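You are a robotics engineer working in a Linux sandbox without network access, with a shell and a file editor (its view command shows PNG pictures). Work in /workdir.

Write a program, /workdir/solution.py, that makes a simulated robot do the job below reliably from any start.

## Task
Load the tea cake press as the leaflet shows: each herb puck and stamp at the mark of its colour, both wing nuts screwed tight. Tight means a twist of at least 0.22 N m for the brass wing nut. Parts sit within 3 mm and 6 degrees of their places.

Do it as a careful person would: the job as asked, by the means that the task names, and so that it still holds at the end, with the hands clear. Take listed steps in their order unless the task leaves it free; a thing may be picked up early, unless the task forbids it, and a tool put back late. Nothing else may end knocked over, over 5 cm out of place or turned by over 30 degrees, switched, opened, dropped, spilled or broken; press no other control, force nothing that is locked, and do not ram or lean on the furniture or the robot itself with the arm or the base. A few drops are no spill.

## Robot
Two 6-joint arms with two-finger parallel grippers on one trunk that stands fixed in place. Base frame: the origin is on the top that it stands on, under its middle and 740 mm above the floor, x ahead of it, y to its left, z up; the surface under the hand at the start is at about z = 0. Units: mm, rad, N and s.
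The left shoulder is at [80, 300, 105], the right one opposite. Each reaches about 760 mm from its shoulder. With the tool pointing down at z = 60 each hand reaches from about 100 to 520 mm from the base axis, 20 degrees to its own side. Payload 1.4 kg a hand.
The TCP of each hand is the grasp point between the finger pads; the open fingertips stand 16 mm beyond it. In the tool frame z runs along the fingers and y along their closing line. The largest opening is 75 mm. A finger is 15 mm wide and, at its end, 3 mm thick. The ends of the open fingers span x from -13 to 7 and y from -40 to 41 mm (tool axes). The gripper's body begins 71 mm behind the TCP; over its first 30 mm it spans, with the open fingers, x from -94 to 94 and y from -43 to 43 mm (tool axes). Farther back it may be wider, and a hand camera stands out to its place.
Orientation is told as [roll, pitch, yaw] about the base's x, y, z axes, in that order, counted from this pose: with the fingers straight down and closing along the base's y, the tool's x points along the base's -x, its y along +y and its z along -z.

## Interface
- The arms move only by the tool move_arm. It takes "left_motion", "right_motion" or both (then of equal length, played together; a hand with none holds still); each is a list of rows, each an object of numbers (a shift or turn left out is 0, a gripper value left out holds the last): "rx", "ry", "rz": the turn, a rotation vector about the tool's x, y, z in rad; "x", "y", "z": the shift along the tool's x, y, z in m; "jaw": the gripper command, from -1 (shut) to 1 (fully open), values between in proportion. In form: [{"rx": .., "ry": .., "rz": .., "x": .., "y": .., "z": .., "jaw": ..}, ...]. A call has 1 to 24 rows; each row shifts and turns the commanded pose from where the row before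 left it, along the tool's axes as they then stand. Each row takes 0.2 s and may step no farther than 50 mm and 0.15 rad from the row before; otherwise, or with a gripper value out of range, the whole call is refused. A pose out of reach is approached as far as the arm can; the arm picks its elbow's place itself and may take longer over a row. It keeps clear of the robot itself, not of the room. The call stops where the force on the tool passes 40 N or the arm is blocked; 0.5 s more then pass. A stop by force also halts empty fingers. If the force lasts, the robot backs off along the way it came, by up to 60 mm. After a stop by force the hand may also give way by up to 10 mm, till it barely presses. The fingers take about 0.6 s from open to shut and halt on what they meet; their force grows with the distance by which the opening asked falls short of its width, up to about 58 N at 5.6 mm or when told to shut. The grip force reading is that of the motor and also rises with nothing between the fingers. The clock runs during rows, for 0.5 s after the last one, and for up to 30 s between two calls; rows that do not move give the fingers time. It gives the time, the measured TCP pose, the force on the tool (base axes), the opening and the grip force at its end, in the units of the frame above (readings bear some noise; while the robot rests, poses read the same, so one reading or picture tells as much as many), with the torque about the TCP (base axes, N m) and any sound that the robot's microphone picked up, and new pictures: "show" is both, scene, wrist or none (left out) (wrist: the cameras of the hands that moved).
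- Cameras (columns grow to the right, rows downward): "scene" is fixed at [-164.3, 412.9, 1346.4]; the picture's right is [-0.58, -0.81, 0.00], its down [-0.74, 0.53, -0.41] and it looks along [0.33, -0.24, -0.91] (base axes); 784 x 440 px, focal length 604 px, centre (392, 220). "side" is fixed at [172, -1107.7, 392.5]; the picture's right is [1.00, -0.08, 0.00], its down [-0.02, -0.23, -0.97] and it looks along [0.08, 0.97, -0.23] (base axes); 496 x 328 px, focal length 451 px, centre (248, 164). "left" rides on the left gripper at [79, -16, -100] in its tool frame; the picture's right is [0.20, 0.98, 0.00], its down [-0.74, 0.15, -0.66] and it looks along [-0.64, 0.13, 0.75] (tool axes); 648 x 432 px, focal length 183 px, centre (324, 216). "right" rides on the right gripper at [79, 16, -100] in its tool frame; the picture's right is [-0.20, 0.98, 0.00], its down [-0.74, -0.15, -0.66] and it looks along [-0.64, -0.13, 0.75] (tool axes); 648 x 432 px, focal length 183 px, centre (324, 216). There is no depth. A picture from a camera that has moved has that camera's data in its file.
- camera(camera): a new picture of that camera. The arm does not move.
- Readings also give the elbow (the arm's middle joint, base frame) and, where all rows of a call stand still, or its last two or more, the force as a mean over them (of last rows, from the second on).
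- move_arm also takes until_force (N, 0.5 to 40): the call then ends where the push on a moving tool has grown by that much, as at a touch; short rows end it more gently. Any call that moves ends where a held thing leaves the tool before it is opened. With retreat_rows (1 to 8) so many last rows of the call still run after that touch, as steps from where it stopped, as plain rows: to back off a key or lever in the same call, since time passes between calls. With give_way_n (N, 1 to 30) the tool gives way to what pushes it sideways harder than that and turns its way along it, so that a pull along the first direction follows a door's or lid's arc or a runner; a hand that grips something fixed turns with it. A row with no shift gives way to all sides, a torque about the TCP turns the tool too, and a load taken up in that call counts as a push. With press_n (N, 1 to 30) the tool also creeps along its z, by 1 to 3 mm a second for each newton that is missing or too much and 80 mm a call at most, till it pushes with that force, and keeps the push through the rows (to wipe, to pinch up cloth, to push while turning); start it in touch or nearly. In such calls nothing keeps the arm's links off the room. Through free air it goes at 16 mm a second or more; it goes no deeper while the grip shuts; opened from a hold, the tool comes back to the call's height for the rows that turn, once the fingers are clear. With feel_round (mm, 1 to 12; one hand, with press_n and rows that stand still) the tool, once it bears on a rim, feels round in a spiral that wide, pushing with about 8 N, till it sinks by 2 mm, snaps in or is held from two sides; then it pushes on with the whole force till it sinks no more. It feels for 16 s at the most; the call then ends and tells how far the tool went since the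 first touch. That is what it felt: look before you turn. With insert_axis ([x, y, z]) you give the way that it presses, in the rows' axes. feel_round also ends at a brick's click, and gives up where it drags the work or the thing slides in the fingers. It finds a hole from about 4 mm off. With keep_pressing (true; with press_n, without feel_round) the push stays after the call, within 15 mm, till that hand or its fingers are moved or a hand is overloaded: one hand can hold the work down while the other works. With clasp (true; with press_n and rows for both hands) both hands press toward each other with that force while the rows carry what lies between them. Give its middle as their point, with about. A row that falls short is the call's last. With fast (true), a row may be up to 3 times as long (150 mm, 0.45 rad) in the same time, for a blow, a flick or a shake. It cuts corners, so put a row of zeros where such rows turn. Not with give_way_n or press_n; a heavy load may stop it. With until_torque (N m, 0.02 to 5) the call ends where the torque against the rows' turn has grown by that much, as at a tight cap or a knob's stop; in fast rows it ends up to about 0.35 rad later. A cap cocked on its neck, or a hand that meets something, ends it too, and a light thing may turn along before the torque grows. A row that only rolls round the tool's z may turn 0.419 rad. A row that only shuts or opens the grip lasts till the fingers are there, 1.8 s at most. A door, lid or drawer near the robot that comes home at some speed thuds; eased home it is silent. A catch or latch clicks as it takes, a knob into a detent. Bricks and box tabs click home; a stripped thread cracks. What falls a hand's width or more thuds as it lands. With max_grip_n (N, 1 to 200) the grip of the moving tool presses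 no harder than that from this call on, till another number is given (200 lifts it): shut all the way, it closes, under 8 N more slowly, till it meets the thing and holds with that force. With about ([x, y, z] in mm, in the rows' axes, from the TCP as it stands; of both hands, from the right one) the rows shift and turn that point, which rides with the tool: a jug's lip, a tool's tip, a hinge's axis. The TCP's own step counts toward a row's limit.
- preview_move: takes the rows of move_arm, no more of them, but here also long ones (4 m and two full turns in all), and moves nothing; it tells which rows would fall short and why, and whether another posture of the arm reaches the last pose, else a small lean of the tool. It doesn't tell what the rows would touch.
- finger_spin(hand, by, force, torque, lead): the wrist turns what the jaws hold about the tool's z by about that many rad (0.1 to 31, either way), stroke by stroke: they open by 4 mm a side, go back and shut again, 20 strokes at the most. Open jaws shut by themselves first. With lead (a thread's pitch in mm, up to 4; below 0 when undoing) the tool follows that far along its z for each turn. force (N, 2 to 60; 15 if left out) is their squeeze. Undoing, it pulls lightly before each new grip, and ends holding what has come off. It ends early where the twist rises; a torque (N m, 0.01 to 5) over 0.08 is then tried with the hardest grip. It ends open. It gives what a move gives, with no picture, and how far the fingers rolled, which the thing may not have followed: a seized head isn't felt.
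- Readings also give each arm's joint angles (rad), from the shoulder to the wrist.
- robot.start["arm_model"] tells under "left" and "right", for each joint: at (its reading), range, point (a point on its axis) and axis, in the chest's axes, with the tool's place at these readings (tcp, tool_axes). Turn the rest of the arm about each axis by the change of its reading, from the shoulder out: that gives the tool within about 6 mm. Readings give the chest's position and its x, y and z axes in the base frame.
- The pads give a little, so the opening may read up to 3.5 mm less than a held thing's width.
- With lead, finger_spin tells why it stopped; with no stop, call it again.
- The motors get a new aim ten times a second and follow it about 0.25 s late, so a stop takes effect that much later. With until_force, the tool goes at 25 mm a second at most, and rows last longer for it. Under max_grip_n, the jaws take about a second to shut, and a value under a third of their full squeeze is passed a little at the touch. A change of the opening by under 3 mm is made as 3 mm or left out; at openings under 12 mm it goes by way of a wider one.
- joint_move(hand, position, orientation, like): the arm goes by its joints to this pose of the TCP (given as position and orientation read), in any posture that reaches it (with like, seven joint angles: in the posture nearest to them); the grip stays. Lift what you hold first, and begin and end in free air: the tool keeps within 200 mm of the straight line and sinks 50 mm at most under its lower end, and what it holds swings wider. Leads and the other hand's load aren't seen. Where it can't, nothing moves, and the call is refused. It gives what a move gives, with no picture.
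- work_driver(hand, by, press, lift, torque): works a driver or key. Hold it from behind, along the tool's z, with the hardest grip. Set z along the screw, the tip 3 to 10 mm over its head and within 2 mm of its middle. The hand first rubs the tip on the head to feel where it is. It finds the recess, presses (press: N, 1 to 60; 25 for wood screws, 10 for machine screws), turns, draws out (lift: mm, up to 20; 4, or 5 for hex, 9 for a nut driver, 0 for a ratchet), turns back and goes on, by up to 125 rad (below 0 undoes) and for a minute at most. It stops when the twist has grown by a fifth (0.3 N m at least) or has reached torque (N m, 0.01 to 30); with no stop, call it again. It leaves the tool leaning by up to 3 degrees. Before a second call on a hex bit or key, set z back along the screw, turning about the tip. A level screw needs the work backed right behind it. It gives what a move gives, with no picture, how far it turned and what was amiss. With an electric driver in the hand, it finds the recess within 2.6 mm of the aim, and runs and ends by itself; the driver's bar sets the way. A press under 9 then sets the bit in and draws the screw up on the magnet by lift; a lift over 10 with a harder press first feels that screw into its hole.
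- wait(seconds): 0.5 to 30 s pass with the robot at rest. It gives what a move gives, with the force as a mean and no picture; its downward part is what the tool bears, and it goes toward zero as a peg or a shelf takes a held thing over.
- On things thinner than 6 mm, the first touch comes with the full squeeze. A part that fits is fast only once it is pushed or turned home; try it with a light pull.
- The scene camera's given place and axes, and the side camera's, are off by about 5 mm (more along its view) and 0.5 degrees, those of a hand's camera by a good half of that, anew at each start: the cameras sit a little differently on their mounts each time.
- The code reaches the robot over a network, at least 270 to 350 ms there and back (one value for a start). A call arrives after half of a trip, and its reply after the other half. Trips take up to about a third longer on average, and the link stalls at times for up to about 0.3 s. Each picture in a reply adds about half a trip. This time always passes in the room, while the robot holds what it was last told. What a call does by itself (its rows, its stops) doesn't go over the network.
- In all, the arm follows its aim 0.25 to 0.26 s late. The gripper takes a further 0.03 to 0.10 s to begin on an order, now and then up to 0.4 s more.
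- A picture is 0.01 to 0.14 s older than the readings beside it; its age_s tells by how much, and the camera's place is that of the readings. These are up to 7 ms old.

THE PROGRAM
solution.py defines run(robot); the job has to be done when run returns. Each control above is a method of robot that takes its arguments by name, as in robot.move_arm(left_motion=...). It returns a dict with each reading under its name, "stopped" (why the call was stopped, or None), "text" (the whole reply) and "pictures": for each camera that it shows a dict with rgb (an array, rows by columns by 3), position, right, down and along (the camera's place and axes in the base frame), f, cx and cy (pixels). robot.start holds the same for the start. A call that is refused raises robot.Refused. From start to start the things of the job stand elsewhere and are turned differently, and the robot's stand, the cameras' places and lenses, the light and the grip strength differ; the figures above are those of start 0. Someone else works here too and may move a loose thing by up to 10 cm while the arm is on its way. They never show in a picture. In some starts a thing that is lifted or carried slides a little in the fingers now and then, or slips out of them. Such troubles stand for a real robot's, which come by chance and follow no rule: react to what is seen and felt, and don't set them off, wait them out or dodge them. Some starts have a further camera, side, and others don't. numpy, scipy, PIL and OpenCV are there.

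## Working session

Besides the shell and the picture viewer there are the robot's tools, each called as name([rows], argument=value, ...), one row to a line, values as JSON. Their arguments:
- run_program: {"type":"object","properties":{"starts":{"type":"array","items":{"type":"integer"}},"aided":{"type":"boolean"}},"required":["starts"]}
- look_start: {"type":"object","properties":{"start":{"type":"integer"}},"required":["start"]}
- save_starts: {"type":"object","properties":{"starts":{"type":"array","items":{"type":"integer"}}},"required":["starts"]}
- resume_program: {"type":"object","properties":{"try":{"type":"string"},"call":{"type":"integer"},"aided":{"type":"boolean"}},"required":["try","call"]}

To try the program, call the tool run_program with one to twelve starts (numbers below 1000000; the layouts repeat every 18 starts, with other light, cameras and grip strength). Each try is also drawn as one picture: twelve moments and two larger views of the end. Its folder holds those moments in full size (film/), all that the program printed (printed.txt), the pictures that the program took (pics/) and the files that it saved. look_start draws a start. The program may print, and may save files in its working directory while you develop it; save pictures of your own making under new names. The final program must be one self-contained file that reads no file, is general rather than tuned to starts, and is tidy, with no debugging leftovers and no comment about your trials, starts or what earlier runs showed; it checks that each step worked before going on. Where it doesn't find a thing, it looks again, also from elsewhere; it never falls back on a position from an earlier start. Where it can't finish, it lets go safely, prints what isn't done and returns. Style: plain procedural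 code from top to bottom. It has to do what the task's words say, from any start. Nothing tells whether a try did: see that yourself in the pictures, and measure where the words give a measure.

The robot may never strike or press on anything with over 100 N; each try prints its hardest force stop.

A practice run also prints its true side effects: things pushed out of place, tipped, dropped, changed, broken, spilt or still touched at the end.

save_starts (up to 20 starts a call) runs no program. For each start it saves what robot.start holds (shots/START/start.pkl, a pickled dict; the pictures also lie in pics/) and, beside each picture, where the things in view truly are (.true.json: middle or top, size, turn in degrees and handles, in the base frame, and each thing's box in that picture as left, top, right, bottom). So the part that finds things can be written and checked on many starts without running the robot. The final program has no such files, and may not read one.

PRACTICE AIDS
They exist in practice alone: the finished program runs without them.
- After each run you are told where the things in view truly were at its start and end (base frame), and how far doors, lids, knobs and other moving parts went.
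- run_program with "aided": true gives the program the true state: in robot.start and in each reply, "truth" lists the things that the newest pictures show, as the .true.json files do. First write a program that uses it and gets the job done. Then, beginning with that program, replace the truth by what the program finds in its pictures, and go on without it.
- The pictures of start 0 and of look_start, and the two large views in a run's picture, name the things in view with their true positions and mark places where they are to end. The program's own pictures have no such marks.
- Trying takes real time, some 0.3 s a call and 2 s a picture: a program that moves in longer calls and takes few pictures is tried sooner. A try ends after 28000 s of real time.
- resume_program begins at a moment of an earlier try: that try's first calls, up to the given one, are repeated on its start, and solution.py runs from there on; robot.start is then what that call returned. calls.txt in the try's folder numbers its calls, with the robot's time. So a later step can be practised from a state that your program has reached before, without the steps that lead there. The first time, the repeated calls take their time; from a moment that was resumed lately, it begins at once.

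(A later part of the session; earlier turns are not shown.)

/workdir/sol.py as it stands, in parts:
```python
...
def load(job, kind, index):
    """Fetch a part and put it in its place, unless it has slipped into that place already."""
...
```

```bash
cd /workdir; cat src/i_nuts.py src/j_run.py
```

```text
# ---------------------------------------------------------------- the wing nuts

THREAD_PITCH = 1.5
NUT_HOLD = grasp("nut", -0.24)
NUT_GAP = 60.0
STROKE_END = -np.pi / 2
CAUGHT, SNUG = 113.0, 106.8
TIGHT = 0.45


def spun(job, arm, nut, angle, lead=0.0, swing=0.14):
    """Rows that swing the hand about a nut's axis; a positive angle is clockwise from above."""
    axis, tool = upright(*nut.place[:3, 3]), tool_of(job, arm)
    angles = np.linspace(0, angle, int(abs(angle) / (0.93 * swing)) + 2)[1:]
    tools = [axis @ upright(0, 0, -lead * each / (2 * np.pi), -each) @ inv(axis) @ tool for each in angles]
    return rows_through(arm, leaned(job, arm, tools), 45, swing)


def twist_of(arm, tool):
    """How far the hand is turned, anticlockwise from above, from facing away from the arm's foot."""
    return wrap(heading(tool) + np.pi - bearing(arm, tool))


def room_to_turn(job, arm):
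    return twist_of(arm, tool_of(job, arm)) - STROKE_END


def turn_nut(job, arm, nut, angle, swing=0.14, **options):
    """Turn the gripped nut. Tells whether the twist stopped it."""
    before = twist_of(arm, tool_of(job, arm))
    play(job, arm, spun(job, arm, nut, angle, THREAD_PITCH, swing), **options)
    turned = before - twist_of(arm, tool_of(job, arm))
    nut.place = nut.place @ upright(0, 0, -THREAD_PITCH * turned / (2 * np.pi), -turned)
    nut.turned += turned
    return bool(job.reply["stopped"])


def nut_hold(arm, nut):
    """The tool's pose for the one of the two grips on a nut's hub that allows the longer stroke."""
    ahead = (heading(nut.place) - bearing(arm, nut.place) - STROKE_END - 0.3) % np.pi + STROKE_END + 0.3
    return upright(*nut.place[:3, 3], bearing(arm, nut.place) + ahead) @ NUT_HOLD


def sight_nut(job, arm, nut):
    """Find the height and the turn of a nut on its post in the newest picture."""
    view = observe(job, arm)
    for yaws in (None, NUT_TURNS):
        fit = fit_thing(view, "nut", None, nut.place, (1.5, 1.5, 1.2, 0.004, 0.004, 0.1), nut, yaws)
        trace("nut", fit.match, fit.step, (inv(job.bed.place) @ fit.place)[:3, 3], nut.turned / np.pi)
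        if fit.match > 0.35:
            nut.place = upright(*fit.place[:3, 3], heading(fit.place))
            return
    job.seated = {place: part for place, part in job.seated.items() if part is not nut}
    nut.seated, nut.lost = False, True
    raise Mishap("the nut is not seen on its post")


def swing_back(job, arm, nut):
    """Let go of the nut and swing back round it to the next grip."""
    play(job, arm, [jaw(NUT_GAP)])
    for _ in range(3):
        angle = twist_of(arm, tool_of(job, arm)) - twist_of(arm, nut_hold(arm, nut))
        if not play(job, arm, spun(job, arm, nut, angle, swing=0.4), picture=True, fast=True):
            return sight_nut(job, arm, nut)
    raise Mishap("the hand could not swing back round the nut")


def reach_nut(job, arm, nut):
    """Bring the open fingers round a nut on its post."""
    travel(job, arm, lifted(nut_hold(arm, nut), 22), picture=True, gap=NUT_GAP)
    sight_nut(job, arm, nut)
    travel(job, arm, nut_hold(arm, nut), picture=True)
    sight_nut(job, arm, nut)


def grip_nut(job, arm, nut, force):
    """Shut the fingers on a nut's hub."""
    if abs(twist_of(arm, tool_of(job, arm)) - twist_of(arm, nut_hold(arm, nut))) > 1:
        swing_back(job, arm, nut)
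    settle(job, arm, nut_hold(arm, nut), 1.5)
    play(job, arm, [jaw(0)], max_grip_n=force)
    if abs(arm.gap - GRIP_WIDTH["nut"] + 1.5) > 3:
        raise Mishap("the fingers missed the hub of the nut")


def start_nut(job, arm, index):
    """Press the held nut lightly on its post and turn it onto the thread."""
    nut = arm.part
    move(job, arm, lifted(tool_of(job, arm), -1.5))
    nut.place, nut.turned = tool_of(job, arm) @ arm.grip, 0.0
    turn_nut(job, arm, nut, max(room_to_turn(job, arm), 0.3), until_torque=0.25)
    arm.part, nut.seated, job.seated["nut", index] = None, True, nut
    nut.place = upright(*nut.place[:3, 3], heading(nut.place))
    swing_back(job, arm, nut)


def hand_at_nut(job, index):
    """Gives the nearest arm, with its open fingers round the nut on this post, and the nut."""
    if ("nut", index) not in job.seated:
        load(job, "nut", index)
    nut = job.seated["nut", index]
    arm = nearest_arm(job, nut.place)
    if norm(apply(tool_of(job, arm), (0, 0, PAD)) - apply(nut.place, (0, 0, 9))) > 8:
        reach_nut(job, arm, nut)
    return arm, nut


def run_down(job, index):
    """Screw a nut down till it is just short of its collar: any farther, it would lever the beam up."""
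    arm, nut = hand_at_nut(job, index)
    height = nut.place[2, 3]
    for _ in range(24):
        if height < SNUG + 0.2:
            return
        grip_nut(job, arm, nut, 25)
        if height > CAUGHT:
            move(job, arm, lifted(tool_of(job, arm), -1.5))
        angle, before = min(room_to_turn(job, arm), 2 * np.pi * (height - SNUG) / THREAD_PITCH), nut.turned
        stiff = turn_nut(job, arm, nut, angle, 0.29, until_torque=0.15, fast=True)
        swing_back(job, arm, nut)
        height = 0.6 * (height - THREAD_PITCH * (nut.turned - before) / (2 * np.pi)) + 0.4 * nut.place[2, 3]
        if stiff and height < SNUG + 2:
            return
    raise Mishap("the nut does not go down its thread")


def tighten(job, index, torque):
    """Turn a nut till the wrist reads this twist. The reading includes the joint's friction."""
    arm, nut = hand_at_nut(job, index)
    for _ in range(10):
        grip_nut(job, arm, nut, 58)
        twist = 0.0
        if turn_nut(job, arm, nut, room_to_turn(job, arm), 0.1, until_torque=0.21):
            while twist < torque and room_to_turn(job, arm) > -0.25:
                turn_nut(job, arm, nut, 0.06)
                twist = job.reply[arm.hand + "_moment"][2]
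                trace("M", twist, nut.turned / np.pi)
        swing_back(job, arm, nut)
        if twist >= torque and nut.place[2, 3] < FOOT["nut"] + 3:
            return
    raise Mishap("the nut does not get tight")


# ---------------------------------------------------------------- the job

def clear_hands(job):
    """Stand aside what a hand holds, and open and lift the hands."""
    for arm in job.arms:
        if arm.part is not None:
            spots = free_spots(job, arm.part, [arm])
            if not spots:
                raise Stuck(f"there is no room to set the {arm.part.kind} down")
            set_down(job, arm, spots[0])
        elif tool_of(job, arm)[2, 3] < HIGH - 10:
            if job.reply[arm.hand + "_grasp_force"] > 3:
                play(job, arm, [jaw(arm.gap + 12)])
            move(job, arm, lifted(tool_of(job, arm), min(HIGH - tool_of(job, arm)[2, 3], 60)))


def recover(job):
    """Get ready to begin a step anew."""
    clear_hands(job)
    if job.bed.missed:
        arm = nearest_arm(job, job.bed.place)
        discover_landmarks(job, look_from(job, arm, *job.bed.place[:2, 3]))
        look_from(job, arm, *job.bed.place[:2, 3])


def persist(job, step, *arguments):
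    """Do a step, beginning anew after each mishap."""
    for attempt in range(7):
        try:
            if attempt:
                recover(job)
            return step(job, *arguments)
        except Mishap as mishap:
            print(f"Mishap at {job.reply['clock']:.0f} s: {mishap}.")
            trace("MISHAP", mishap)
    raise Stuck("the same step went wrong seven times")


def list_steps():
    """The leaflet's steps: (what is done, the function, its arguments)."""
    steps = [("finding the parts", survey, ())]
    for kind, count in (("ring", 3), ("puck", 3), ("stamp", 3), ("beam", 1), ("collar", 2)):
        steps += [(f"placing {kind} {index + 1}", load, (kind, index)) for index in range(count)]
    steps += [(f"screwing on nut {index + 1}", run_down, (index,)) for index in range(2)]
    steps += [(f"tightening nut {index + 1} to {torque} N m", tighten, (index, torque))
              for index, torque in ((1, 0.25), (0, TIGHT), (1, TIGHT), (0, TIGHT))]
    return steps


def do_job(job):
    steps = list_steps()
    try:
        while steps:
            trace("STEP", steps[0][0], job.reply["clock"])
            persist(job, steps[0][1], *steps[0][2])
            steps.pop(0)
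        print("The press is loaded and both wing nuts are tight.")
    except Stuck as reason:
        print(f"Stopped: {reason}. Not done: {', '.join(step[0] for step in steps)}.")
    try:
        persist(job, clear_hands)
        for arm in job.arms:
            persist(job, park, arm)
    except Stuck as reason:
        print(f"The hands could not be taken aside: {reason}.")


def run(robot):
    do_job(make_job(robot))
```

```bash
cd /workdir; cat src/b_vision.py src/d_look.py
```

```text
# ---------------------------------------------------------------- pictures

def ramp(value, zero, one):
    return np.clip((value - zero) / (one - zero), 0, 1)


def make_view(picture, camera=None):
    """A white-balanced picture with its camera; blocks lists (pose, solids, owner) of what may hide things."""
    rgb = picture["rgb"].astype(np.float32)
    brightest = rgb.max(axis=2)
    greys = rgb[(brightest - rgb.min(axis=2) < 0.22 * brightest) & (brightest > 70) & (brightest < 245)]
    if len(greys) > 500:
        rgb *= np.float32(140 / np.percentile(greys.mean(axis=1), 70)
                          / np.median(greys / greys.mean(axis=1, keepdims=True), axis=0))
    if camera is None:
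        camera = pose(picture["position"])
        camera[:3, :3] = np.array([picture["right"], picture["down"], picture["along"]]).T
    return SimpleNamespace(rgb=cv2.GaussianBlur(rgb, (0, 0), 0.7), camera=camera, blocks=[], f=picture["f"],
                           light=cv2.GaussianBlur((rgb / 128) ** 2.2, (0, 0), 0.5),
                           centre=np.array([picture["cx"], picture["cy"]]) - 0.5)


def colour_match(rgb, colour):
    """How well pixels show a colour, from 0 to 1."""
    red, green, blue = np.moveaxis(rgb + 3, -1, 0)
    if colour == "red":
        return ramp(red / green, 1.5, 1.9)
    if colour == "green":
        return ramp(green / red, 1.08, 1.3) * ramp(green / blue, 1.08, 1.25)
    if colour == "yellow":
        return ramp(blue / green, 0.68, 0.52) * ramp(red / green, 1.7, 1.45) * ramp(red / green, 0.92, 1.0)
    if colour == "coloured":
        return np.max([colour_match(rgb, one) for one in COLOURS], axis=0)
    if colour == "warm":
        return ramp(red / blue, 1.25, 1.55)
    plain = ramp(red / blue, 1.5, 1.2) * ramp(green / blue, 1.35, 1.15)
    return plain * (ramp(green, 125, 95) if colour == "dark" else ramp(green, 45, 75))


def project(view, points):
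    """Pixels of points given in the camera's frame."""
    return points[..., :2] / np.maximum(points[..., 2:], 1) * view.f + view.centre


def sample(image, pixels, method=cv2.INTER_LINEAR):
    pixels = np.float32(pixels if pixels.ndim == 3 else pixels[None])
    return cv2.remap(image, pixels[..., 0], pixels[..., 1], method, borderMode=cv2.BORDER_REPLICATE)


def in_frame(view, points):
    pixels = project(view, points)
    size = np.array(view.rgb.shape[1::-1])
    return (points[..., 2] > 15) & (pixels > 3).all(axis=-1) & (pixels < size - 4).all(axis=-1)


def in_sight(view, points, owner):
    """Which points (camera frame) are in the picture and not behind something else."""
    clear = in_frame(view, points)
    world = apply(view.camera, points)
    for place, solids, thing in view.blocks:
        if thing is None or thing is not owner:
            back = inv(place)
            for body in solids:
                clear[clear] = ~hidden(apply(back, world[clear]), apply(back, view.camera[:3, 3]), body, 1.5)
    return clear


def seen_edges(view, kind, owner, riders, place):
    """The edges that show of a thing at a pose (camera frame) and of the parts that are fixed to it,
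    in the thing's frame: (points, directions, which border on the table, visible share of the thing)."""
    pieces = []
    for each, thing, relative in [(kind, owner, np.eye(4))] + [(part.kind, part, inv(owner.place) @ part.place) for part in riders]:
        points, directions, on_table = outline(each, inv(place @ relative)[:3, 3])
        clear = in_sight(view, apply(place @ relative, points), thing)
        pieces.append((apply(relative, points[clear]), directions[clear] @ relative[:3, :3].T, on_table[clear],
                       [clear.sum() / max(len(clear), 1)]))
    points, directions, on_table, shares = (np.concatenate(column) for column in zip(*pieces))
    return points, directions, on_table, shares[0]


def edge_normals(view, points, directions):
    pixels = project(view, points)
    tangents = project(view, points + 0.1 * directions) - pixels
    tangents /= norm(tangents, axis=-1, keepdims=True) + 1e-9
    return pixels, tangents, tangents[..., ::-1] * (-1, 1)


def edge_profiles(view, pixels, tangents, normals, reach):
    """The edges that cross each pixel's normal, every quarter pixel: (offsets, strength, step onto wood)."""
    steps = np.arange(-np.ceil(reach) - 2.5, np.ceil(reach) + 2.51, 0.25)
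    line = pixels[:, None] + steps[None, :, None] * normals[:, None]
    before, on, after = (sample(view.light, line + k * tangents[:, None], cv2.INTER_CUBIC) for k in (-1, 0, 1))
    profile = (before + on + after) / 3
    warmth = (profile[..., 0] - profile[..., 2]) / (np.abs(profile[..., 0] + profile[..., 2]) + 0.02)
    slope = norm(profile[:, 9:-3] - profile[:, 5:-7], axis=2)
    left, at, right = slope[:, :-4], slope[:, 1:-3], slope[:, 2:-2]
    fine = np.clip(0.5 * (left - right) / np.minimum(left - 2 * at + right, -1e-9), -1, 1)
    strength = (at >= left) * (at >= right) * at / np.sqrt(np.abs(profile[:, 8:-8]).mean(axis=2) + 0.03)
    aslant = norm(after - before, axis=2)[:, 8:-8] / (2 * at + 1e-6)
    return steps[8:-8] + 0.25 * fine, strength * ramp(aslant, 1.0, 0.4), ramp(warmth[:, 16:] - warmth[:, :-16], 0, 0.45)


def edge_slopes(view, place, points, normals):
    """How far each point moves along its normal in the picture for a small step of the thing."""
    seen = apply(place, points)
    depth = np.maximum(seen[:, 2:], 1)
    pull = np.c_[normals, -(normals * seen[:, :2]).sum(axis=1) / depth[:, 0]] * view.f / depth @ place[:3, :3]
    return np.c_[pull, np.cross(points, pull)]


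def likeliest_step(ratings, slopes, step, spread):
    """Search at random, ever finer, for the step that lays the outline on the best rated edges."""
    dice, prior, middle = np.random.default_rng(0), inv(spread), ratings.shape[1] // 2
    steps = np.vstack([step, 1.4 * dice.standard_normal((600, 6)) @ np.linalg.cholesky(spread).T])
    for blur in (max(middle / 16, 1.5), 1.3, 0.9, 0.6, 0.6):
        table = cv2.GaussianBlur(np.float32(ratings), (0, 0), 4 * blur, sigmaY=0.01, borderType=cv2.BORDER_CONSTANT)
        columns = np.clip(np.int32(4 * (steps - step) @ slopes.T + middle + 0.5), 0, 2 * middle)
        scores = (np.minimum(10 * blur * table, 1)[np.arange(len(slopes)), columns].mean(axis=1)
                  - 0.004 * (steps @ prior * steps).sum(axis=1))
        best = steps[np.argsort(-scores)[:30]]
        scatter = np.linalg.cholesky(inv(2 * prior + 8 * slopes.T @ slopes / len(slopes) / blur ** 2))
        steps = np.vstack([best, np.repeat(best, 12, axis=0) + dice.standard_normal((360, 6)) @ scatter.T])
    return best[0]


def fit_edges(view, edges, guess, spread):
    """Fit a pose in the camera's frame to the picture's edges.

    edges(pose) gives what shows of the outline; spread is the covariance of the guess in the thing's own frame.
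    The result holds the pose, the step from the guess, the information that the edges gave,
    the visible share of the outline, the share of that which lies on an edge (support), and the
    same share for the outline's worst direction (weakest).
    """
    prior, step = inv(spread), np.zeros(6)
    for reach in (None, 2.5, 1.5, 1.5):
        place = guess @ from_step(step)
        points, directions, on_table, visible = edges(place)
        if len(points) < 8:
            return SimpleNamespace(pose=guess, step=np.zeros(6), support=0.0, weakest=0.0, visible=0.0)
        pixels, tangents, normals = edge_normals(view, apply(place, points), directions @ place[:3, :3].T)
        slopes = edge_slopes(view, place, points, normals)
        wide = np.clip(4 * np.sqrt(np.percentile((slopes @ spread * slopes).sum(axis=1), 70)), 4, 26)
        offsets, strength, onto_wood = edge_profiles(view, pixels, tangents, normals, reach or wide)
        ratings = strength / (strength + 0.1) * np.where(on_table[:, None], 0.2 + 0.8 * onto_wood, 1)
        if reach is None:
            step = likeliest_step(ratings, slopes, step, spread)
            continue
        best = np.arange(len(points)), (ratings * strength ** 0.25 * np.exp(-0.5 * (offsets / reach) ** 2)).argmax(axis=1)
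        targets, trust = pixels + offsets[best][:, None] * normals, ramp(strength[best], 0.04, 0.16)
        for _ in range(4):
            place = guess @ from_step(step)
            misses = ((project(view, apply(place, points)) - targets) * normals).sum(axis=1)
            slopes = edge_slopes(view, place, points, normals)
            weights = trust / (1 + (3.5 * misses / reach) ** 2) ** 2 / 0.4 ** 2
            information = slopes.T @ (weights[:, None] * slopes)
            step = step - np.linalg.solve(information + prior, slopes.T @ (weights * misses) + prior @ step)
    over, lengthwise = (norm(sample(view.light, targets + way) - sample(view.light, targets - way), axis=2)[0]
                        for way in (normals, tangents))
    agreed = trust * np.exp(-0.5 * (misses / 0.8) ** 2) * ramp(lengthwise / (over + 1e-6), 0.6, 0.25)
    flat = directions[:, :2]
    shares = np.linalg.eigvals(np.linalg.solve(flat.T @ flat + np.eye(2), flat.T @ (agreed[:, None] * flat))).real
    return SimpleNamespace(pose=guess @ from_step(step), step=step, information=information, visible=visible,
                           support=agreed.mean(), weakest=shares.min())


def paint_match(view, kind, colour, place, owner):
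    """How well the surfaces of a thing at this pose (camera frame) have their colours."""
    eye, matches = inv(place)[:3, 3], []
    edges = project(view, apply(place, outline(kind, eye)[0]))
    for name, points in SHAPES[kind].paint:
        seen = apply(place, points[~self_hidden(kind, points, eye)])
        pixels = project(view, seen[in_sight(view, seen, owner)])
        if len(pixels) >= 3 and len(edges):
            off_edge = norm(pixels[:, None] - edges, axis=2).min(axis=1).clip(0.1, 2.5) ** 2
            matches.append(np.average(colour_match(sample(view.rgb, pixels)[0], name or colour), weights=off_edge))
    return min(matches, default=0.0)


def best_start(view, kind, guess, owner, reach, yaws):
    """Of the shifts and turns of a guessed pose, the one whose outline lies best on the picture's edges."""
    offsets = np.arange(-reach, reach + 0.01, 1.0)
    shifts = np.array([(x, y, 0) for x in offsets for y in offsets]) @ guess[:3, :3].T
    best, best_score = guess, 0.0
    for yaw in yaws:
        place = guess @ upright(0, 0, 0, yaw)
        points, directions, _, _ = seen_edges(view, kind, owner, [], place)
        if len(points) >= 8:
            pixels, _, normals = edge_normals(view, apply(place, points) + shifts[:, None], directions @ place[:3, :3].T)
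            slope = norm(sample(view.rgb, pixels + 0.8 * normals) - sample(view.rgb, pixels - 0.8 * normals), axis=2)
            scores = (slope / (slope + 20)).mean(axis=1)
            if scores.max() > best_score:
                best, best_score = pose(shifts[scores.argmax()]) @ place, scores.max()
    return best


def fit_thing(view, kind, colour, guess, spread, owner=None, yaws=None):
    """Fit a thing near a guessed pose in the base frame. spread gives six standard deviations;
    with yaws, these turns are tried first. quality rates the fit of a newly found thing; match, which
    cares less about colour since shiny parts mirror a near hand, rates that of a known one."""
    guess = inv(view.camera) @ guess
    if yaws is not None:
        guess = best_start(view, kind, guess, owner, round(spread[0]), yaws)
    fit = fit_edges(view, partial(seen_edges, view, kind, owner, []), guess, np.diag(np.square(spread)))
    fit.paint = paint_match(view, kind, colour, fit.pose, owner)
    edges = (fit.support + fit.weakest) / 2 * ramp(fit.visible, 0.15, 0.4)
    fit.quality, fit.match = edges * ramp(fit.paint, 0.25, 0.75), edges * ramp(fit.paint, -0.25, 0.25)
    fit.place = view.camera @ fit.pose
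    return fit


# ---------------------------------------------------------------- searching a picture

TABLE_AREA = ((0.0, 560.0), (-480.0, 720.0))


def candidates(view, kind, colour, floor, count):
    """The likeliest upright poses of a thing, by matching its top against the picture seen from above."""
    model = SHAPES[kind]
    cell = 3.0 if kind in ("bed", "board", "beam") else 1.5
    sight = view.f * (3.3 if kind in ("bed", "board") else 2.3)
    xs, ys = (np.arange(max(low, eye - 0.8 * sight), min(high, eye + 0.8 * sight), cell)
              for (low, high), eye in zip(TABLE_AREA, view.camera[:2, 3]))
    ground = np.dstack(np.meshgrid(xs, ys, [floor + model.top], indexing="ij"))
    seen = apply(inv(view.camera), ground)
    valid = np.float32(in_frame(view, seen) & (norm(seen, axis=2) < sight))
    plan = cv2.GaussianBlur(sample(view.rgb, project(view, seen)), (0, 0), 0.7)
    dx, dy = np.gradient(plan, axis=(0, 1))
    energy = (dx * dx + dy * dy).sum(axis=2) + 30
    edge_maps = [valid * (dx * dx - dy * dy).sum(axis=2) / energy, valid * (2 * dx * dy).sum(axis=2) / energy]
    paint = [(valid * colour_match(plan, name or colour), points[np.abs(points[:, 2] - model.top) < 4])
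             for name, points in model.paint]
    points, directions, _ = outline(kind, np.array([0, 0, 5000.0]))
    level = np.abs(points[:, 2] - model.top) < (10 if kind in ("bed", "board") else 3)
    if kind == "nut":
        level &= norm(points[:, :2], axis=1) < 11
    points, angles = points[level], np.arctan2(directions[level, 1], directions[level, 0])
    half = int(norm(points[:, :2], axis=1).max() / cell) + 6

    def correlate(image, at, weights):
        kernel = np.zeros((2 * half + 1,) * 2, np.float32)
        np.add.at(kernel, tuple(np.int32(np.round(at[:, :2] / cell) + half).T), weights / len(at))
        return cv2.filter2D(image, -1, kernel, borderType=cv2.BORDER_CONSTANT)

    yaws = dict(bed=np.arange(0, 360, 4), board=np.arange(0, 180, 3), beam=np.arange(0, 180, 2)).get(kind, [0])
    best, best_yaw = np.zeros(valid.shape), np.zeros(valid.shape)
    for yaw in np.radians(yaws):
        spin = upright(0, 0, 0, yaw)
        score = -sum(correlate(image, apply(spin, points), wave(2 * (angles + yaw)))
                     for image, wave in zip(edge_maps, (np.cos, np.sin)))
        for image, at in paint:
            if len(at):
                score = np.maximum(score, 0) * (0.05 + correlate(image, apply(spin, at), 1.0))
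        best_yaw[score > best] = yaw
        best = np.maximum(best, score)
    found = []
    while len(found) < count and best.max() > 0.02:
        i, j = np.unravel_index(best.argmax(), best.shape)
        found.append(upright(xs[i], ys[j], floor, best_yaw[i, j]))
        best[np.hypot(*np.meshgrid(xs - xs[i], ys - ys[j], indexing="ij")) < (60 if kind in ("bed", "board") else 15)] = 0
    return found


# ---------------------------------------------------------------- keeping track of things

RADIUS = dict(ring=23.0, puck=17.5, stamp=18.0, beam=14.0, collar=11.0, nut=14.0, bed=48.0, board=98.0)
GOOD_FIT = 0.45
NUT_TURNS = tuple(np.arange(0, np.pi, 0.13))


def floor_under(job, points):
    """The height of the table, the board or the bed under each point."""
    heights = np.zeros(len(points))
    for landmark in job.landmarks:
        half, top = ((120, 48), BED_TOP) if landmark is job.bed else ((133, 98), BOARD_TOP)
        if landmark.place is not None:
            heights[(np.abs(apply(inv(landmark.place), points)[:, :2]) < half).all(axis=1)] = top
    return heights


def floor_at(job, place):
    return floor_under(job, place[None, :3, 3])[0]


def known_things(job):
    return [part for part in job.parts if not part.lost] + [job.bed] * (job.bed.place is not None)


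def in_hand(job, part):
    return any(arm.part is part for arm in job.arms)


def hand_view(job, arm):
    """The hand camera's newest picture, with all that may hide things in it."""
    view = make_view(job.reply["pictures"][arm.hand])
    aim(job, arm, view)
    return view


def aim(job, arm, view):
    view.camera = tool_of(job, arm) @ mount_of(job, arm)
    view.blocks = []
    for each in job.arms:
        tool = tool_of(job, each)
        view.blocks.append((tool, gripper_solids(round(each.gap)), None))
        if each.part is not None:
            each.part.place = tool @ each.grip
    view.blocks += [(thing.place, SHAPES[thing.kind].solids, thing) for thing in known_things(job)
                    if apart(thing.place, view.camera) < 450]


def shown(view, thing):
    """The share of a thing's outline that should show in a view."""
    return seen_edges(view, thing.kind, thing, [], inv(view.camera) @ thing.place)[3]


def learn_mount(job, arm, view):
    """Find how the camera sits on the hand from the fingertips in its picture."""
    slopes = mount_slopes(job, arm, np.eye(4))
    spread = slopes @ job.doubt @ slopes.T + np.diag(np.square([0.1, 0.1, 0.1, 0.002, 0.002, 0.002]))
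    fit = fit_edges(view, lambda _: fingertip_edges(arm.gap), inv(mount_of(job, arm)), spread)
    trace("mount", arm.hand, fit.support, fit.step)
    if fit.support > 0.6:
        learn(job, slopes, spread, fit)
    aim(job, arm, view)


def sight_landmark(job, arm, view, landmark):
    """Correct the filter by a landmark's edges. Tells whether the landmark was where it should be."""
    slopes = landmark_slopes(job, arm, landmark)
    spread = slopes @ job.doubt @ slopes.T + np.diag(np.square([0.1, 0.1, 0.1, 0.001, 0.001, 0.0005]))
    riders = [part for part in job.seated.values() if part.kind in ("ring", "beam") and landmark is job.bed]
    fit = fit_edges(view, partial(seen_edges, view, landmark.kind, landmark, riders), inv(view.camera) @ landmark.place, spread)
    trace("landmark", landmark.kind, fit.support, fit.visible, fit.step @ np.linalg.solve(spread, fit.step), fit.step)
    landmark.missed = fit.support < 0.42
    if not landmark.missed:
        learn(job, slopes, spread, fit)
        aim(job, arm, view)
        landmark.sighted = True
    return not landmark.missed


def feel_height(job, arm, point, rise):
    """Correct the filter by a touch which shows that a point of the bed lies higher than was thought."""
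    slopes = landmark_slopes(job, arm, job.bed)
    spread = slopes @ job.doubt @ slopes.T + 1e-6 * np.eye(6)
    x, y, _ = apply(inv(job.bed.place), point)
    up = np.array([0, 0, 1, y, -x, 0])
    learn(job, slopes, spread, SimpleNamespace(step=spread @ up * rise / (up @ spread @ up + 0.5), information=np.outer(up, up) / 0.5))


def sight_part(job, view, part):
    """Refit a part that stands somewhere. Tells how good the fit is."""
    fit = fit_thing(view, part.kind, part.colour, part.place, (2.5, 2.5, 1.0, 0.02, 0.02, 0.06), part)
    trace("part", part.kind, part.colour, fit.match, fit.paint, fit.visible, fit.step)
    if fit.match > 0.38:
        part.place = fit.place
    return fit.match


def ground_match(job, view, kind, place):
    """How well the ground round a part looks like the table, board or bed that should be there."""
    points = apply(place, along(oblong(128, 24, 0), 10)[0] if kind == "beam" else circle(RADIUS[kind] + 8, 0, 24))
    points[:, 2] = floor_under(job, points)
    eye = apply(inv(place), view.camera[:3, 3])
    points = points[~np.any([hidden(apply(inv(place), points), eye, body, 2) for body in SHAPES[kind].solids], axis=0)]
    seen = apply(inv(view.camera), points)
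    clear = in_sight(view, seen, None)
    if clear.sum() < 4:
        return 0.0
    rgb = sample(view.rgb, project(view, seen[clear]))[0]
    wood, coloured = colour_match(rgb, "warm"), colour_match(rgb, "coloured")
    return np.mean(np.where(points[clear, 2] == 0, wood, (1 - wood) * (1 - coloured)))


def fit_candidate(job, view, kind, colour, guess):
    """Fit a part to a spot that the search gave for a part on a board."""
    ray = guess[:3, 3] + (0, 0, SHAPES[kind].top) - view.camera[:3, 3]
    guess = pose(ray * (floor_at(job, guess) - BOARD_TOP) / ray[2]) @ guess
    spread = (3, 3, 1.5, 0.04, 0.04, 0.03 if kind == "beam" else 0.1)
    fit = fit_thing(view, kind, colour, guess, spread, yaws=NUT_TURNS if kind == "nut" else None)
    fit.ground = ground_match(job, view, kind, fit.place)
    fit.quality *= ramp(fit.ground, 0.4, 0.7) * ramp(fit.visible, 0.4, 0.7)
    if kind == "puck" and fit.quality > GOOD_FIT and fit_thing(view, "stamp", colour, fit.place, spread).quality > fit.quality - 0.1:
        fit.quality = 0.0
    return fit


def overlap(kind, place, thing):
    spot = (inv(thing.place) @ place)[:2, 3]
    if thing.kind in ("beam", "bed"):
        spot[0] = max(abs(spot[0]) - 120 + RADIUS[thing.kind], 0)
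    return norm(spot) < 0.8 * (RADIUS[kind] + RADIUS[thing.kind])


def discover(job, view):
    """Search a view for the parts whose places are not known."""
    wanted = [part for part in job.parts if part.lost]
    fits = [(fit_candidate(job, view, kind, colour, guess), kind, colour)
            for kind, colour in dict.fromkeys((part.kind, part.colour) for part in wanted)
            for guess in candidates(view, kind, colour, BOARD_TOP, 3 if colour or kind == "beam" else 8)]
    for fit, kind, colour in sorted(fits, key=lambda entry: -entry[0].quality):
        part = next((part for part in wanted if (part.kind, part.colour) == (kind, colour) and part.lost), None)
        free = not any(overlap(kind, fit.place, thing) for thing in known_things(job))
        if fit.quality > 0.2:
            trace("candidate", kind, colour, fit.quality, fit.paint, fit.visible, fit.place[:3, 3], free, part is not None, fit.ground)
        if part is not None and free and fit.quality > GOOD_FIT:
            part.place, part.lost = fit.place, False


def discover_landmarks(job, view):
    """Search a view for the bed and the boards, as far as they are not known or were not where they should be."""
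    for kind in ("bed", "board"):
        wanted = [landmark for landmark in job.landmarks if landmark.kind == kind and landmark.missed]
        guesses = candidates(view, kind, None, 0, 4) if wanted else []
        fits = [fit_thing(view, kind, None, guess, (8, 8, 8, 0.02, 0.02, 0.06)) for guess in guesses]
        for fit in sorted(fits, key=lambda fit: -fit.quality):
            free = all(other.missed or apart(fit.place, other.place) > 140 for other in job.landmarks)
            trace("landmark candidate", kind, fit.support, fit.paint, fit.place[:3, 3], free)
            if wanted and free and fit.quality > GOOD_FIT:
                set_landmark(job, wanted.pop(0), fit.place)


def observe(job, arm):
    """Take in the hand camera's newest picture: first the landmarks, then what the hand holds, then the parts."""
    view = hand_view(job, arm)
    tool = tool_of(job, arm)
    for landmark in sorted((each for each in job.landmarks if each.place is not None), key=lambda each: apart(each.place, tool)):
        if apart(landmark.place, tool) < 230 and shown(view, landmark) > (0.12 if landmark is job.bed else 0.25):
            if sight_landmark(job, arm, view, landmark) and landmark is job.bed:
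                read_marks(job, view)
    gone = []
    for part in job.parts:
        if not (part.lost or part.seated or in_hand(job, part)) and apart(part.place, tool) < 130 \
                and shown(view, part) > 0.55 and sight_part(job, view, part) < 0.33:
            part.lost = True
            gone.append(part)
    if gone:
        aim(job, arm, view)
        discover(job, view)
    return view
```

```bash
cd /workdir; cat devrun.py dev.py t_carry.py t_ins.py t_crop.py ed.py solution.py build.sh; ls runs | tail -30
```

```text
import sys,os,pickle,time,traceback,copy,cv2,numpy as np
sys.path.insert(0,'/workdir')
import sol,dev
class Proxy:
    def __init__(s,robot,n0=0):
        s.r=robot; s.start=robot.start; s.Refused=robot.Refused; s.n=n0; s.log=[]; s.t=open('trace.txt','w'); s.pics=0; s.job=None; s.bed=None; s.t0=time.time(); s.keep(robot.start,'start',{})
    def keep(s,r,name,k):
        r=dict(r); r['pictures']={c:dict(p,rgb=cv2.imencode('.png',p['rgb'])[1]) for c,p in r.get('pictures',{}).items()}; r['call']=(s.n,name,k); s.pics+=len(r['pictures'])
        if s.job is not None: r['job']=s.freeze()
        s.log.append(r)
    def freeze(s):
        j=copy.copy(s.job); j.robot=None; j.reply={k:v for k,v in j.reply.items() if k!='pictures'}; return pickle.dumps(j)
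    def trace(s,*w): s.t.write('%d '%s.n+' '.join(map(dev.fmt,w))+'\n'); s.t.flush()
    def __getattr__(s,name):
        f=getattr(s.r,name)
        def call(**k):
            r=f(**k); s.n+=1; s.keep(r,name,k)
            h='left' if 'left_motion' in k else 'right' if 'right_motion' in k else k.get('hand')
            if h and h+'_position' in r:
                s.trace('>',name,h,len(k.get(h+'_motion',[])),{a:b for a,b in k.items() if a not in(h+'_motion','show','hand')} or '',np.array(r[h+'_position']),'F',np.array(r[h+'_wrist_force']),'Mz',r[h+'_moment'][2],'gap',r[h+'_finger_gap'],r[h+'_grasp_force'],r['stopped'] or '',*[l for l in r['text'].split('\n') if 'reach' in l or 'ound' in l or 'eard' in l])
            if r.get('truth') and s.job is not None and h: s.truth(r,h)
            return r
        return call
    def truth(s,r,h):
        T=[dev.tt(t)+(t,) for t in r['truth']]
        for t in T:
            if t[0]=='bed': s.bed=t[2]
        p=sol.pose(r[h+'_position'])
        for k,c,pl,t in T:
            if k in sol.HEIGHT and sol.apart(pl,p)<28 and abs(t['centre'][2]-p[2,3])<50 and getattr(s,'bed',None) is not None:
                q=(np.linalg.inv(s.bed)@pl)[:3,3]
                if abs(q[0])<130 and abs(q[1])<50: s.trace('TRUTH',k,q,'tilt',t['tilt'],'yaw',t['yaw'])
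def main(robot,body):
    res=open('/workdir/resume.txt').read().split() if robot.start['clock']>0 else None
    p=Proxy(robot,int(res[1]) if res else 0); sol.trace=p.trace
    if res:
        L=pickle.load(open(f'/workdir/runs/{res[0]}/log.pkl','rb'))
        job=pickle.loads([r for r in L if r['call'][0]==p.n+1][0]['job']); job.robot=p; job.reply=robot.start; del L
    else: job=sol.make_job(p)
    p.job=job
    try: body(job)
    except Exception: traceback.print_exc(limit=-3,file=sys.stdout)
    finally:
        p.log.append(dict(call=(p.n+1,'end',{}),job=p.freeze(),pictures={}))
        pickle.dump(p.log,open('log.pkl','wb')); print('calls',p.n,'pics',p.pics,'real %.0f s'%(time.time()-p.t0),'clock',job.reply.get('clock'))
import pickle,cv2,numpy as np
np.set_printoptions(precision=2,suppress=True,linewidth=170)
def loadlog(p):
    L=pickle.load(open(p,'rb'))
    for r in L:
        for q in r.get('pictures',{}).values():
            if q['rgb'].ndim<3: q['rgb']=cv2.imdecode(q['rgb'],1)
    return L
def fmt(w):
    if isinstance(w,(float,np.floating)): return '%.2f'%w
    if isinstance(w,np.ndarray):
        if w.shape==(6,): return '['+' '.join('%.1f'%x for x in w[:3])+' | '+' '.join('%.1f'%np.degrees(x) for x in w[3:])+']'
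        return '['+' '.join('%.1f'%x for x in w.ravel())+']'
    return str(w)
def show(*w): print(' '.join(map(fmt,w)))
COL=dict(hawthorn='red',chrysanthemum='yellow',mint='green',red='red',yellow='yellow',green='green')
def tt(t):
    import sol
    k=t['name'].split()[-1]
    return k,COL.get(t['name'].split()[0]) if k in('puck','stamp') else None,sol.upright(*t['centre'][:2],max(0,t['foot_top_z'][0]),np.radians(t['yaw']))
def overlay(job,view,rgb,z=2):
    import sol
    im=cv2.resize(rgb[:,:,::-1],None,fx=z,fy=z,interpolation=cv2.INTER_CUBIC)
    for t in job.parts+job.landmarks:
        if t.place is None: continue
        pl=np.linalg.inv(view.camera)@t.place
        P=sol.outline(t.kind,np.linalg.inv(pl)[:3,3])[0]
        if not len(P): continue
        P=sol.apply(pl,P); P=P[sol.in_sight(view,P,t)]
        for u in (sol.project(view,P)+.5)*z-.5: cv2.circle(im,(int(u[0]*16),int(u[1]*16)),12,(255,0,255),-1,cv2.LINE_AA,4)
    return im
"""replay of the hover pictures of each carry: error of the held part in the bed's frame against truth"""
import sys,pickle,glob,os,cv2,sol,time
from sol import *
from dev import *
def cases(run):
    f=f'v/carry_{run}.pkl'
    if os.path.exists(f): return pickle.load(open(f,'rb'))
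    L=pickle.load(open(f'runs/{run}/log.pkl','rb')); out=[]; cur=None; bed=None
    for r in L[:-1]:
        T=[tt(t)+(t,) for t in r.get('truth',[])]; bed=([t[2] for t in T if t[0]=='bed']+[bed])[0]
        if 'job' not in r: continue
        job=pickle.loads(r['job']); arms=[a for a in job.arms if a.part is not None]
        if not arms: cur=None; continue
        arm=arms[0]
        if cur is None: cur=dict(run=run,job=r['job'],hand=arm.hand,kind=arm.part.kind,calls=[],open=True); out.append(cur)
        if not cur['open']: continue
        if any('until' in k for k in r['call'][2]): cur['open']=False; continue
        rr={k:v for k,v in r.items() if k not in('job','truth','text')}
        if r['pictures'] and arm.hand+'_position' in r:
            p=np.array(r[arm.hand+'_position']); c=[t for t in T if t[0]==arm.part.kind and norm(np.array(t[3]['centre'])-p+[0,0,14])<30 and t[3]['tilt']<7]
            c.sort(key=lambda t:norm(np.array(t[3]['centre'])-p+[0,0,14]))
            if c and apart(bed,pose(p))<125: rr['true']=apply(inv(bed),c[0][3]['centre']); rr['tilt']=c[0][3]['tilt']
            else: cur['open']=False; continue
        cur['calls'].append(rr)
    out=[c for c in out if any('true' in r for r in c['calls'])]
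    pickle.dump(out,open(f,'wb')); return out
def replay(c,slide=None):
    job=pickle.loads(c['job']); arm=job.arms[c['hand']=='right']; E=[]
    for p in job.parts: p.__dict__.setdefault('turned',0.)
    if slide is not None: arm.grip=pose((0,0,PAD))@from_step(slide)@pose((0,0,-PAD))@arm.grip
    arm.first_grip=arm.grip
    for r in c['calls']:
        r=dict(r,pictures={k:dict(q,rgb=cv2.imdecode(q['rgb'],1)) for k,q in r['pictures'].items()}); note(job,r)
        if 'true' in r:
            look_at_work(job,arm); q=inv(job.bed.place)@tool_of(job,arm)@arm.grip
            E.append(np.r_[apply(q,(0,0,HEIGHT[c['kind']]/2))-r['true'],np.degrees(tilt_of(q))-r['tilt'],r['call'][0]])
            if len(E)==3: break
    return np.array(E)
def report(C,slide=None,verbose=True):
    R={}
    for c in C:
        E=replay(c,slide); R.setdefault(c['kind'],[]).append(E[-1])
        if verbose and norm(E[-1,:2])>2.2: show(c['run'],c['kind'],c['hand'],*E)
    for k in HEIGHT:
        if k in R:
            E=np.array(R[k]); xy=norm(E[:,:2],axis=1); show(k,len(E),'xy med',np.median(xy),'rms',np.sqrt(np.mean(xy**2)),'max',xy.max(),'z',E[:,2].mean(),E[:,2].std(),'tilt',E[:,3].mean(),E[:,3].std())
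if __name__=='__main__':
    C=[c for g in sys.argv[1:] for run in sorted(glob.glob('runs/'+g)) for c in cases(run[5:])]
    report(C)
"""compact insertion log: t_ins.py run from to"""
import sys,re
from collections import defaultdict
run,a,b=sys.argv[1],int(sys.argv[2]),int(sys.argv[3]); D=defaultdict(list)
for l in open(f'runs/{run}/trace.txt'):
    w=l.split()
    if w and w[0].isdigit() and a<=int(w[0])<=b: D[int(w[0])].append(l[len(w[0])+1:].strip())
kind=None
for n,ls in D.items():
    o=[]
    for l in ls:
        if l.startswith('held'): kind=l.split()[1]
    for l in ls:
        w=l.split()
        if w[0]=='>':
            m=re.search(r'\[([^\]]*)\] F \[([^\]]*)\].*gap (\S+) \S+ ?(.*)',l); o.append(f"{w[2][0]}{w[3]}{'u' if 'until' in l else ''} z{m[1].split()[2]} F[{m[2]}] g{m[3][:-1]} {'STOP' if m[4] else ''}")
        elif w[0]=='TRUTH' and w[1]==kind: o.append('T'+' '.join(w[2:5])+'t'+w[6])
        elif w[0]=='landmark' and w[1]=='bed': o.append(f'bed {w[2]}/{w[3]}/{w[4]}')
        elif w[0]=='held': o.append(f'h {w[2]}/{w[4]}')
        elif w[0] in('ERR','slid','inserted','MISHAP','sits','STEP','gripped','relay','plans'): o.append(l.replace('np.float64',''))
    print(n,' '.join(o))
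"""t_crop.py run:call ... ; crops with the overlay as believed BEFORE the picture (b) or after (default)"""
import sys,pickle,cv2,sol
from sol import *
from dev import *
tiles=[]; logs={}
for a in sys.argv[1:]:
    run,n,*f=a.split(':'); n=int(n)
    if run not in logs: logs[run]={r['call'][0]:r for r in pickle.load(open(f'runs/{run}/log.pkl','rb'))}
    by=logs[run]; r=dict(by[n]); r['pictures']={k:dict(q,rgb=cv2.imdecode(q['rgb'],1)) for k,q in r['pictures'].items()}
    job=pickle.loads(by[n if 'b' in f else n+1]['job']); job.reply=r
    if 'b' in f: note(job,r)
    arm=[a for a in job.arms if a.hand in r['pictures']][0]
    v=hand_view(job,arm); rgb=r['pictures'][arm.hand]['rgb']; z=5
    im=np.uint8(np.clip((rgb/255)**0.75*300,0,255))
    im=overlay(job,v,im,z) if 'n' not in f else cv2.resize(im[:,:,::-1],None,fx=z,fy=z,interpolation=cv2.INTER_CUBIC)
    c=project(v,apply(inv(mount_of(job,arm)),[[0,0,16]]))[0]*z
    x,y=int(c[0]),int(c[1]); t=im[max(y-190,0):y+170,x-180:x+180].copy()
    t=cv2.resize(t,(360,360)); cv2.putText(t,a[-9:],(5,20),0,.6,(0,255,255),2); tiles.append(t)
while len(tiles)%4: tiles.append(tiles[0]*0)
cv2.imwrite('v/a.png',np.vstack([np.hstack(tiles[i:i+4]) for i in range(0,len(tiles),4)]))
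def sub(f,a,b,n=1):
    s=open(f).read(); assert s.count(a)>=1,(f,a); open(f,'w').write(s.replace(a,b) if n==0 else s.replace(a,b,n))
def cut(f,a,b,new):
    s=open(f).read(); i=s.index(a); j=s.index(b,i+1) if b else len(s); open(f,'w').write(s[:i]+new+s[j:])
A,B,C,D,E,F,G,H,I,J=['/workdir/src/'+x for x in 'a_base.py b_vision.py c_arms.py d_look.py e_move.py f_survey.py g_grasp.py h_insert.py i_nuts.py j_run.py'.split()]
import sys
sys.path.insert(0,'/workdir')
import devrun,sol
def run(robot): devrun.main(robot,sol.do_job)
#!/bin/bash
cd /workdir; cat src/[a-z]_*.py > sol.py
002_start0
003_start15
003_start4
004_start11
004_start14
004_start7
005_start1
005_start11
005_start2
005_start3
005_start5
005_start8
006_start1
007_start1
008_start1
009_start1
010_start1
011_start1
012_start1
013_start1
014_start1
015_start1
016_start1
017_start20
017_start21
017_start24
017_start27
```

```bash
cd /workdir; grep -n "STEP\|MISHAP" runs/017_start21/trace.txt | head -50; grep -n "TRUTH puck" runs/017_start*/trace.txt | awk '$7>10' | head -20
```

```text
1:0 STEP finding the parts 0.00
49:3 STEP placing ring 1 16.70
104:15 STEP placing ring 2 41.00
145:26 STEP placing ring 3 65.60
190:38 STEP placing puck 1 87.10
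246:50 STEP placing puck 2 109.10
413:78 MISHAP the puck did not go in
417:80 MISHAP the left arm was stopped on its way (out of reach)
420:81 MISHAP the left arm was stopped on its way (out of reach)
423:82 MISHAP the left arm was stopped on its way (out of reach)
426:83 MISHAP the left arm was stopped on its way (out of reach)
429:84 MISHAP the left arm was stopped on its way (out of reach)
432:85 MISHAP the left arm was stopped on its way (out of reach)
435:86 MISHAP the left arm was stopped on its way (out of reach)
438:87 MISHAP the left arm was stopped on its way (out of reach)
441:88 MISHAP the left arm was stopped on its way (out of reach)
444:89 MISHAP the left arm was stopped on its way (out of reach)
447:90 MISHAP the left arm was stopped on its way (out of reach)
450:91 MISHAP the left arm was stopped on its way (out of reach)
453:92 MISHAP the left arm was stopped on its way (out of reach)
runs/017_start20/trace.txt:185:43 TRUTH puck [-51.6 -0.7 67.0] tilt 2 yaw 116.00
runs/017_start20/trace.txt:191:44 TRUTH puck [-53.0 -0.7 57.0] tilt 1 yaw 116.00
runs/017_start20/trace.txt:198:45 TRUTH puck [-53.0 0.7 56.0] tilt 1 yaw 116.00
runs/017_start20/trace.txt:205:46 TRUTH puck [-53.0 0.7 49.0] tilt 1 yaw 116.00
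runs/017_start20/trace.txt:213:47 TRUTH puck [-53.0 0.7 24.0] tilt 0 yaw 116.00
runs/017_start20/trace.txt:235:54 TRUTH puck [-0.7 0.7 66.0] tilt 3 yaw -176.00
runs/017_start20/trace.txt:242:55 TRUTH puck [-0.7 0.7 57.0] tilt 3 yaw -176.00
runs/017_start20/trace.txt:250:56 TRUTH puck [-5.7 0.0 53.0] tilt 9 yaw -176.00
runs/017_start20/trace.txt:258:57 TRUTH puck [-11.3 -1.4 54.0] tilt 13 yaw -175.00
runs/017_start20/trace.txt:267:58 TRUTH puck [-16.3 -3.5 52.0] tilt 0 yaw -179.00
runs/017_start20/trace.txt:275:59 TRUTH puck [-24.7 -4.9 51.0] tilt 8 yaw -178.00
runs/017_start20/trace.txt:282:60 TRUTH puck [-32.5 0.0 57.0] tilt 21 yaw -175.00
runs/017_start20/trace.txt:290:61 TRUTH puck [-53.0 0.7 24.0] tilt 0 yaw 116.00
runs/017_start20/trace.txt:292:61 TRUTH puck [-29.0 0.7 50.0] tilt 13 yaw -177.00
runs/017_start20/trace.txt:298:62 TRUTH puck [-53.0 0.7 24.0] tilt 0 yaw 116.00
runs/017_start20/trace.txt:299:62 TRUTH puck [-30.4 0.7 53.0] tilt 1 yaw 179.00
runs/017_start20/trace.txt:309:63 TRUTH puck [-24.0 -1.4 55.0] tilt 21 yaw -179.00
runs/017_start20/trace.txt:318:64 TRUTH puck [-17.0 -2.8 54.0] tilt 7 yaw 177.00
runs/017_start20/trace.txt:326:65 TRUTH puck [-14.8 -7.8 56.0] tilt 7 yaw 179.00
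runs/017_start20/trace.txt:333:66 TRUTH puck [-14.8 -6.4 55.0] tilt 7 yaw 179.00
```

```bash
cd /workdir; grep -n "TRUTH puck" runs/017_start*/trace.txt | awk '{for(i=1;i<=NF;i++) if($i=="tilt" && $(i+1)>15 && $(i-1)+0<35) print}' | head; grep "STEP\|MISHAP" runs/017_start2[047]/trace.txt | grep -B1 MISHAP
```

```text
runs/017_start21/trace.txt:240:49 TRUTH puck [-54.1 0.2 22.0] tilt 24 yaw -86.00
runs/017_start20/trace.txt:48 STEP placing puck 2 114.70
runs/017_start20/trace.txt:78 MISHAP the puck did not go in
runs/017_start20/trace.txt:84 MISHAP the puck is not where it was
--
runs/017_start24/trace.txt:129 STEP placing collar 1 308.90
runs/017_start24/trace.txt:162 MISHAP the collar did not go in
runs/017_start24/trace.txt:185 MISHAP the collar did not go in
--
runs/017_start27/trace.txt:42 STEP placing puck 1 116.70
runs/017_start27/trace.txt:55 MISHAP the left arm cannot reach there
--
runs/017_start27/trace.txt:155 STEP placing collar 1 375.90
runs/017_start27/trace.txt:177 MISHAP the collar did not go in
```

```bash
cd /workdir; python - <<'E'
import pickle,numpy as np
L=pickle.load(open('runs/017_start21/log.pkl','rb'))
for r in L:
    n=r['call'][0]
    if n in range(58,64) or n in (78,79,80,81):
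        k=r['call'][2]; rows=k.get('left_motion',[])
        print(n,len(rows),{a:round(b,4) for a,b in rows[0].items()} if rows else '',r['left_position'],r['left_joint angles'],r['stopped'])
        print('   ',[l for l in r['text'].split('\n') if 'reach' in l])
print(L[0]['arm_model']['left']['range'])
E
```

```text
58 3 {'x': -0.0004, 'y': -0.0002, 'z': 0.0047, 'rx': -0.0008, 'ry': -0.0013, 'rz': -0.0007} [281.5, 142.8, 69.1] [0.55, 0.192, 0.0, 1.841, 1.134, 1.583, 0.476] None
    []
59 6 {'x': -0.0013, 'y': -0.0001, 'z': -0.0009, 'rx': 0.0007, 'ry': 0.0929, 'rz': 0.004} [274.6, 142.6, 98.2] [0.44, 0.518, 0.0, 1.47, 1.597, 1.332, 0.284] None
    []
60 2 {'x': -0.0222, 'y': 0.0055, 'z': 0.0168, 'rx': -0.0265, 'ry': -0.0292, 'rz': -0.0112} [273.6, 141.3, 100.7] [0.436, 0.475, 0.0, 1.501, 1.562, 1.318, 0.283] stopped in row 2 (left hand): the force on the tool passed its limit at 63 N (the readings are from after the stop); the commanded pose is now the measured one
    []
61 2 {'x': -0.0205, 'y': 0.0056, 'z': 0.0143, 'rx': -0.0381, 'ry': -0.0071, 'rz': -0.0074} [273.7, 141.4, 100.7] [0.436, 0.475, 0.0, 1.501, 1.562, 1.318, 0.283] None
    ['left hand out of reach, approached as far as the arm can: row 1 (row 1: joint 4 at its end (1 is at the shoulder); short by 25.0 mm and 0.035 rad)']
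62 7 {'x': -0.0042, 'y': 0.0011, 'z': 0.0039, 'rx': -0.0044, 'ry': -0.0021, 'rz': 0.0001} [273.7, 141.4, 100.6] [0.436, 0.475, 0.0, 1.503, 1.562, 1.318, 0.283] None
    ['left hand out of reach, approached as far as the arm can: row 1 (row 1: joint 4 at its end (1 is at the shoulder); short by 5.0 mm and 0.0 rad)']
63 2 {'x': -0.0201, 'y': 0.0053, 'z': 0.0135, 'rx': -0.0286, 'ry': -0.0068, 'rz': -0.0034} [273.7, 141.4, 100.6] [0.436, 0.475, 0.0, 1.503, 1.562, 1.318, 0.283] None
    ['left hand out of reach, approached as far as the arm can: row 1 (row 1: joint 4 at its end (1 is at the shoulder); short by 25.0 mm and 0.035 rad)']
78 7 {'x': -0.0042, 'y': 0.0009, 'z': 0.0038, 'rx': -0.0012, 'ry': -0.0005, 'rz': 0.0012} [273.8, 141.3, 100.5] [0.436, 0.475, 0.0, 1.503, 1.56, 1.318, 0.283] None
    ['left hand out of reach, approached as far as the arm can: row 1 (row 1: joint 4 at its end (1 is at the shoulder); short by 6.0 mm and 0.0 rad)']
79 0  [273.7, 141.2, 100.5] [0.436, 0.475, 0.0, 1.503, 1.56, 1.318, 0.283] None
    []
80 24 {'x': 0.0063, 'y': -0.0013, 'z': -0.0121, 'rx': 0.035, 'ry': -0.0677, 'rz': 0.024} [273.7, 141.2, 100.5] [0.436, 0.475, 0.0, 1.503, 1.56, 1.318, 0.283] None
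    ['left hand out of reach, approached as far as the arm can: row 1 (row 1: joint 4 at its end (1 is at the shoulder); short by 14.0 mm and 0.087 rad)']
81 24 {'x': 0.0063, 'y': -0.0013, 'z': -0.0121, 'rx': 0.035, 'ry': -0.0677, 'rz': 0.024} [273.7, 141.2, 100.5] [0.436, 0.475, 0.0, 1.503, 1.56, 1.318, 0.283] None
    ['left hand out of reach, approached as far as the arm can: row 1 (row 1: joint 4 at its end (1 is at the shoulder); short by 14.0 mm and 0.087 rad)']
[[-2.58309, 3.01942], [-1.53589, 2.05949], [0.0, 0.0], [0.03491, 3.05433], [-1.53589, 1.53589], [0.03491, 3.10669], [-2.05949, 2.05949]]
```

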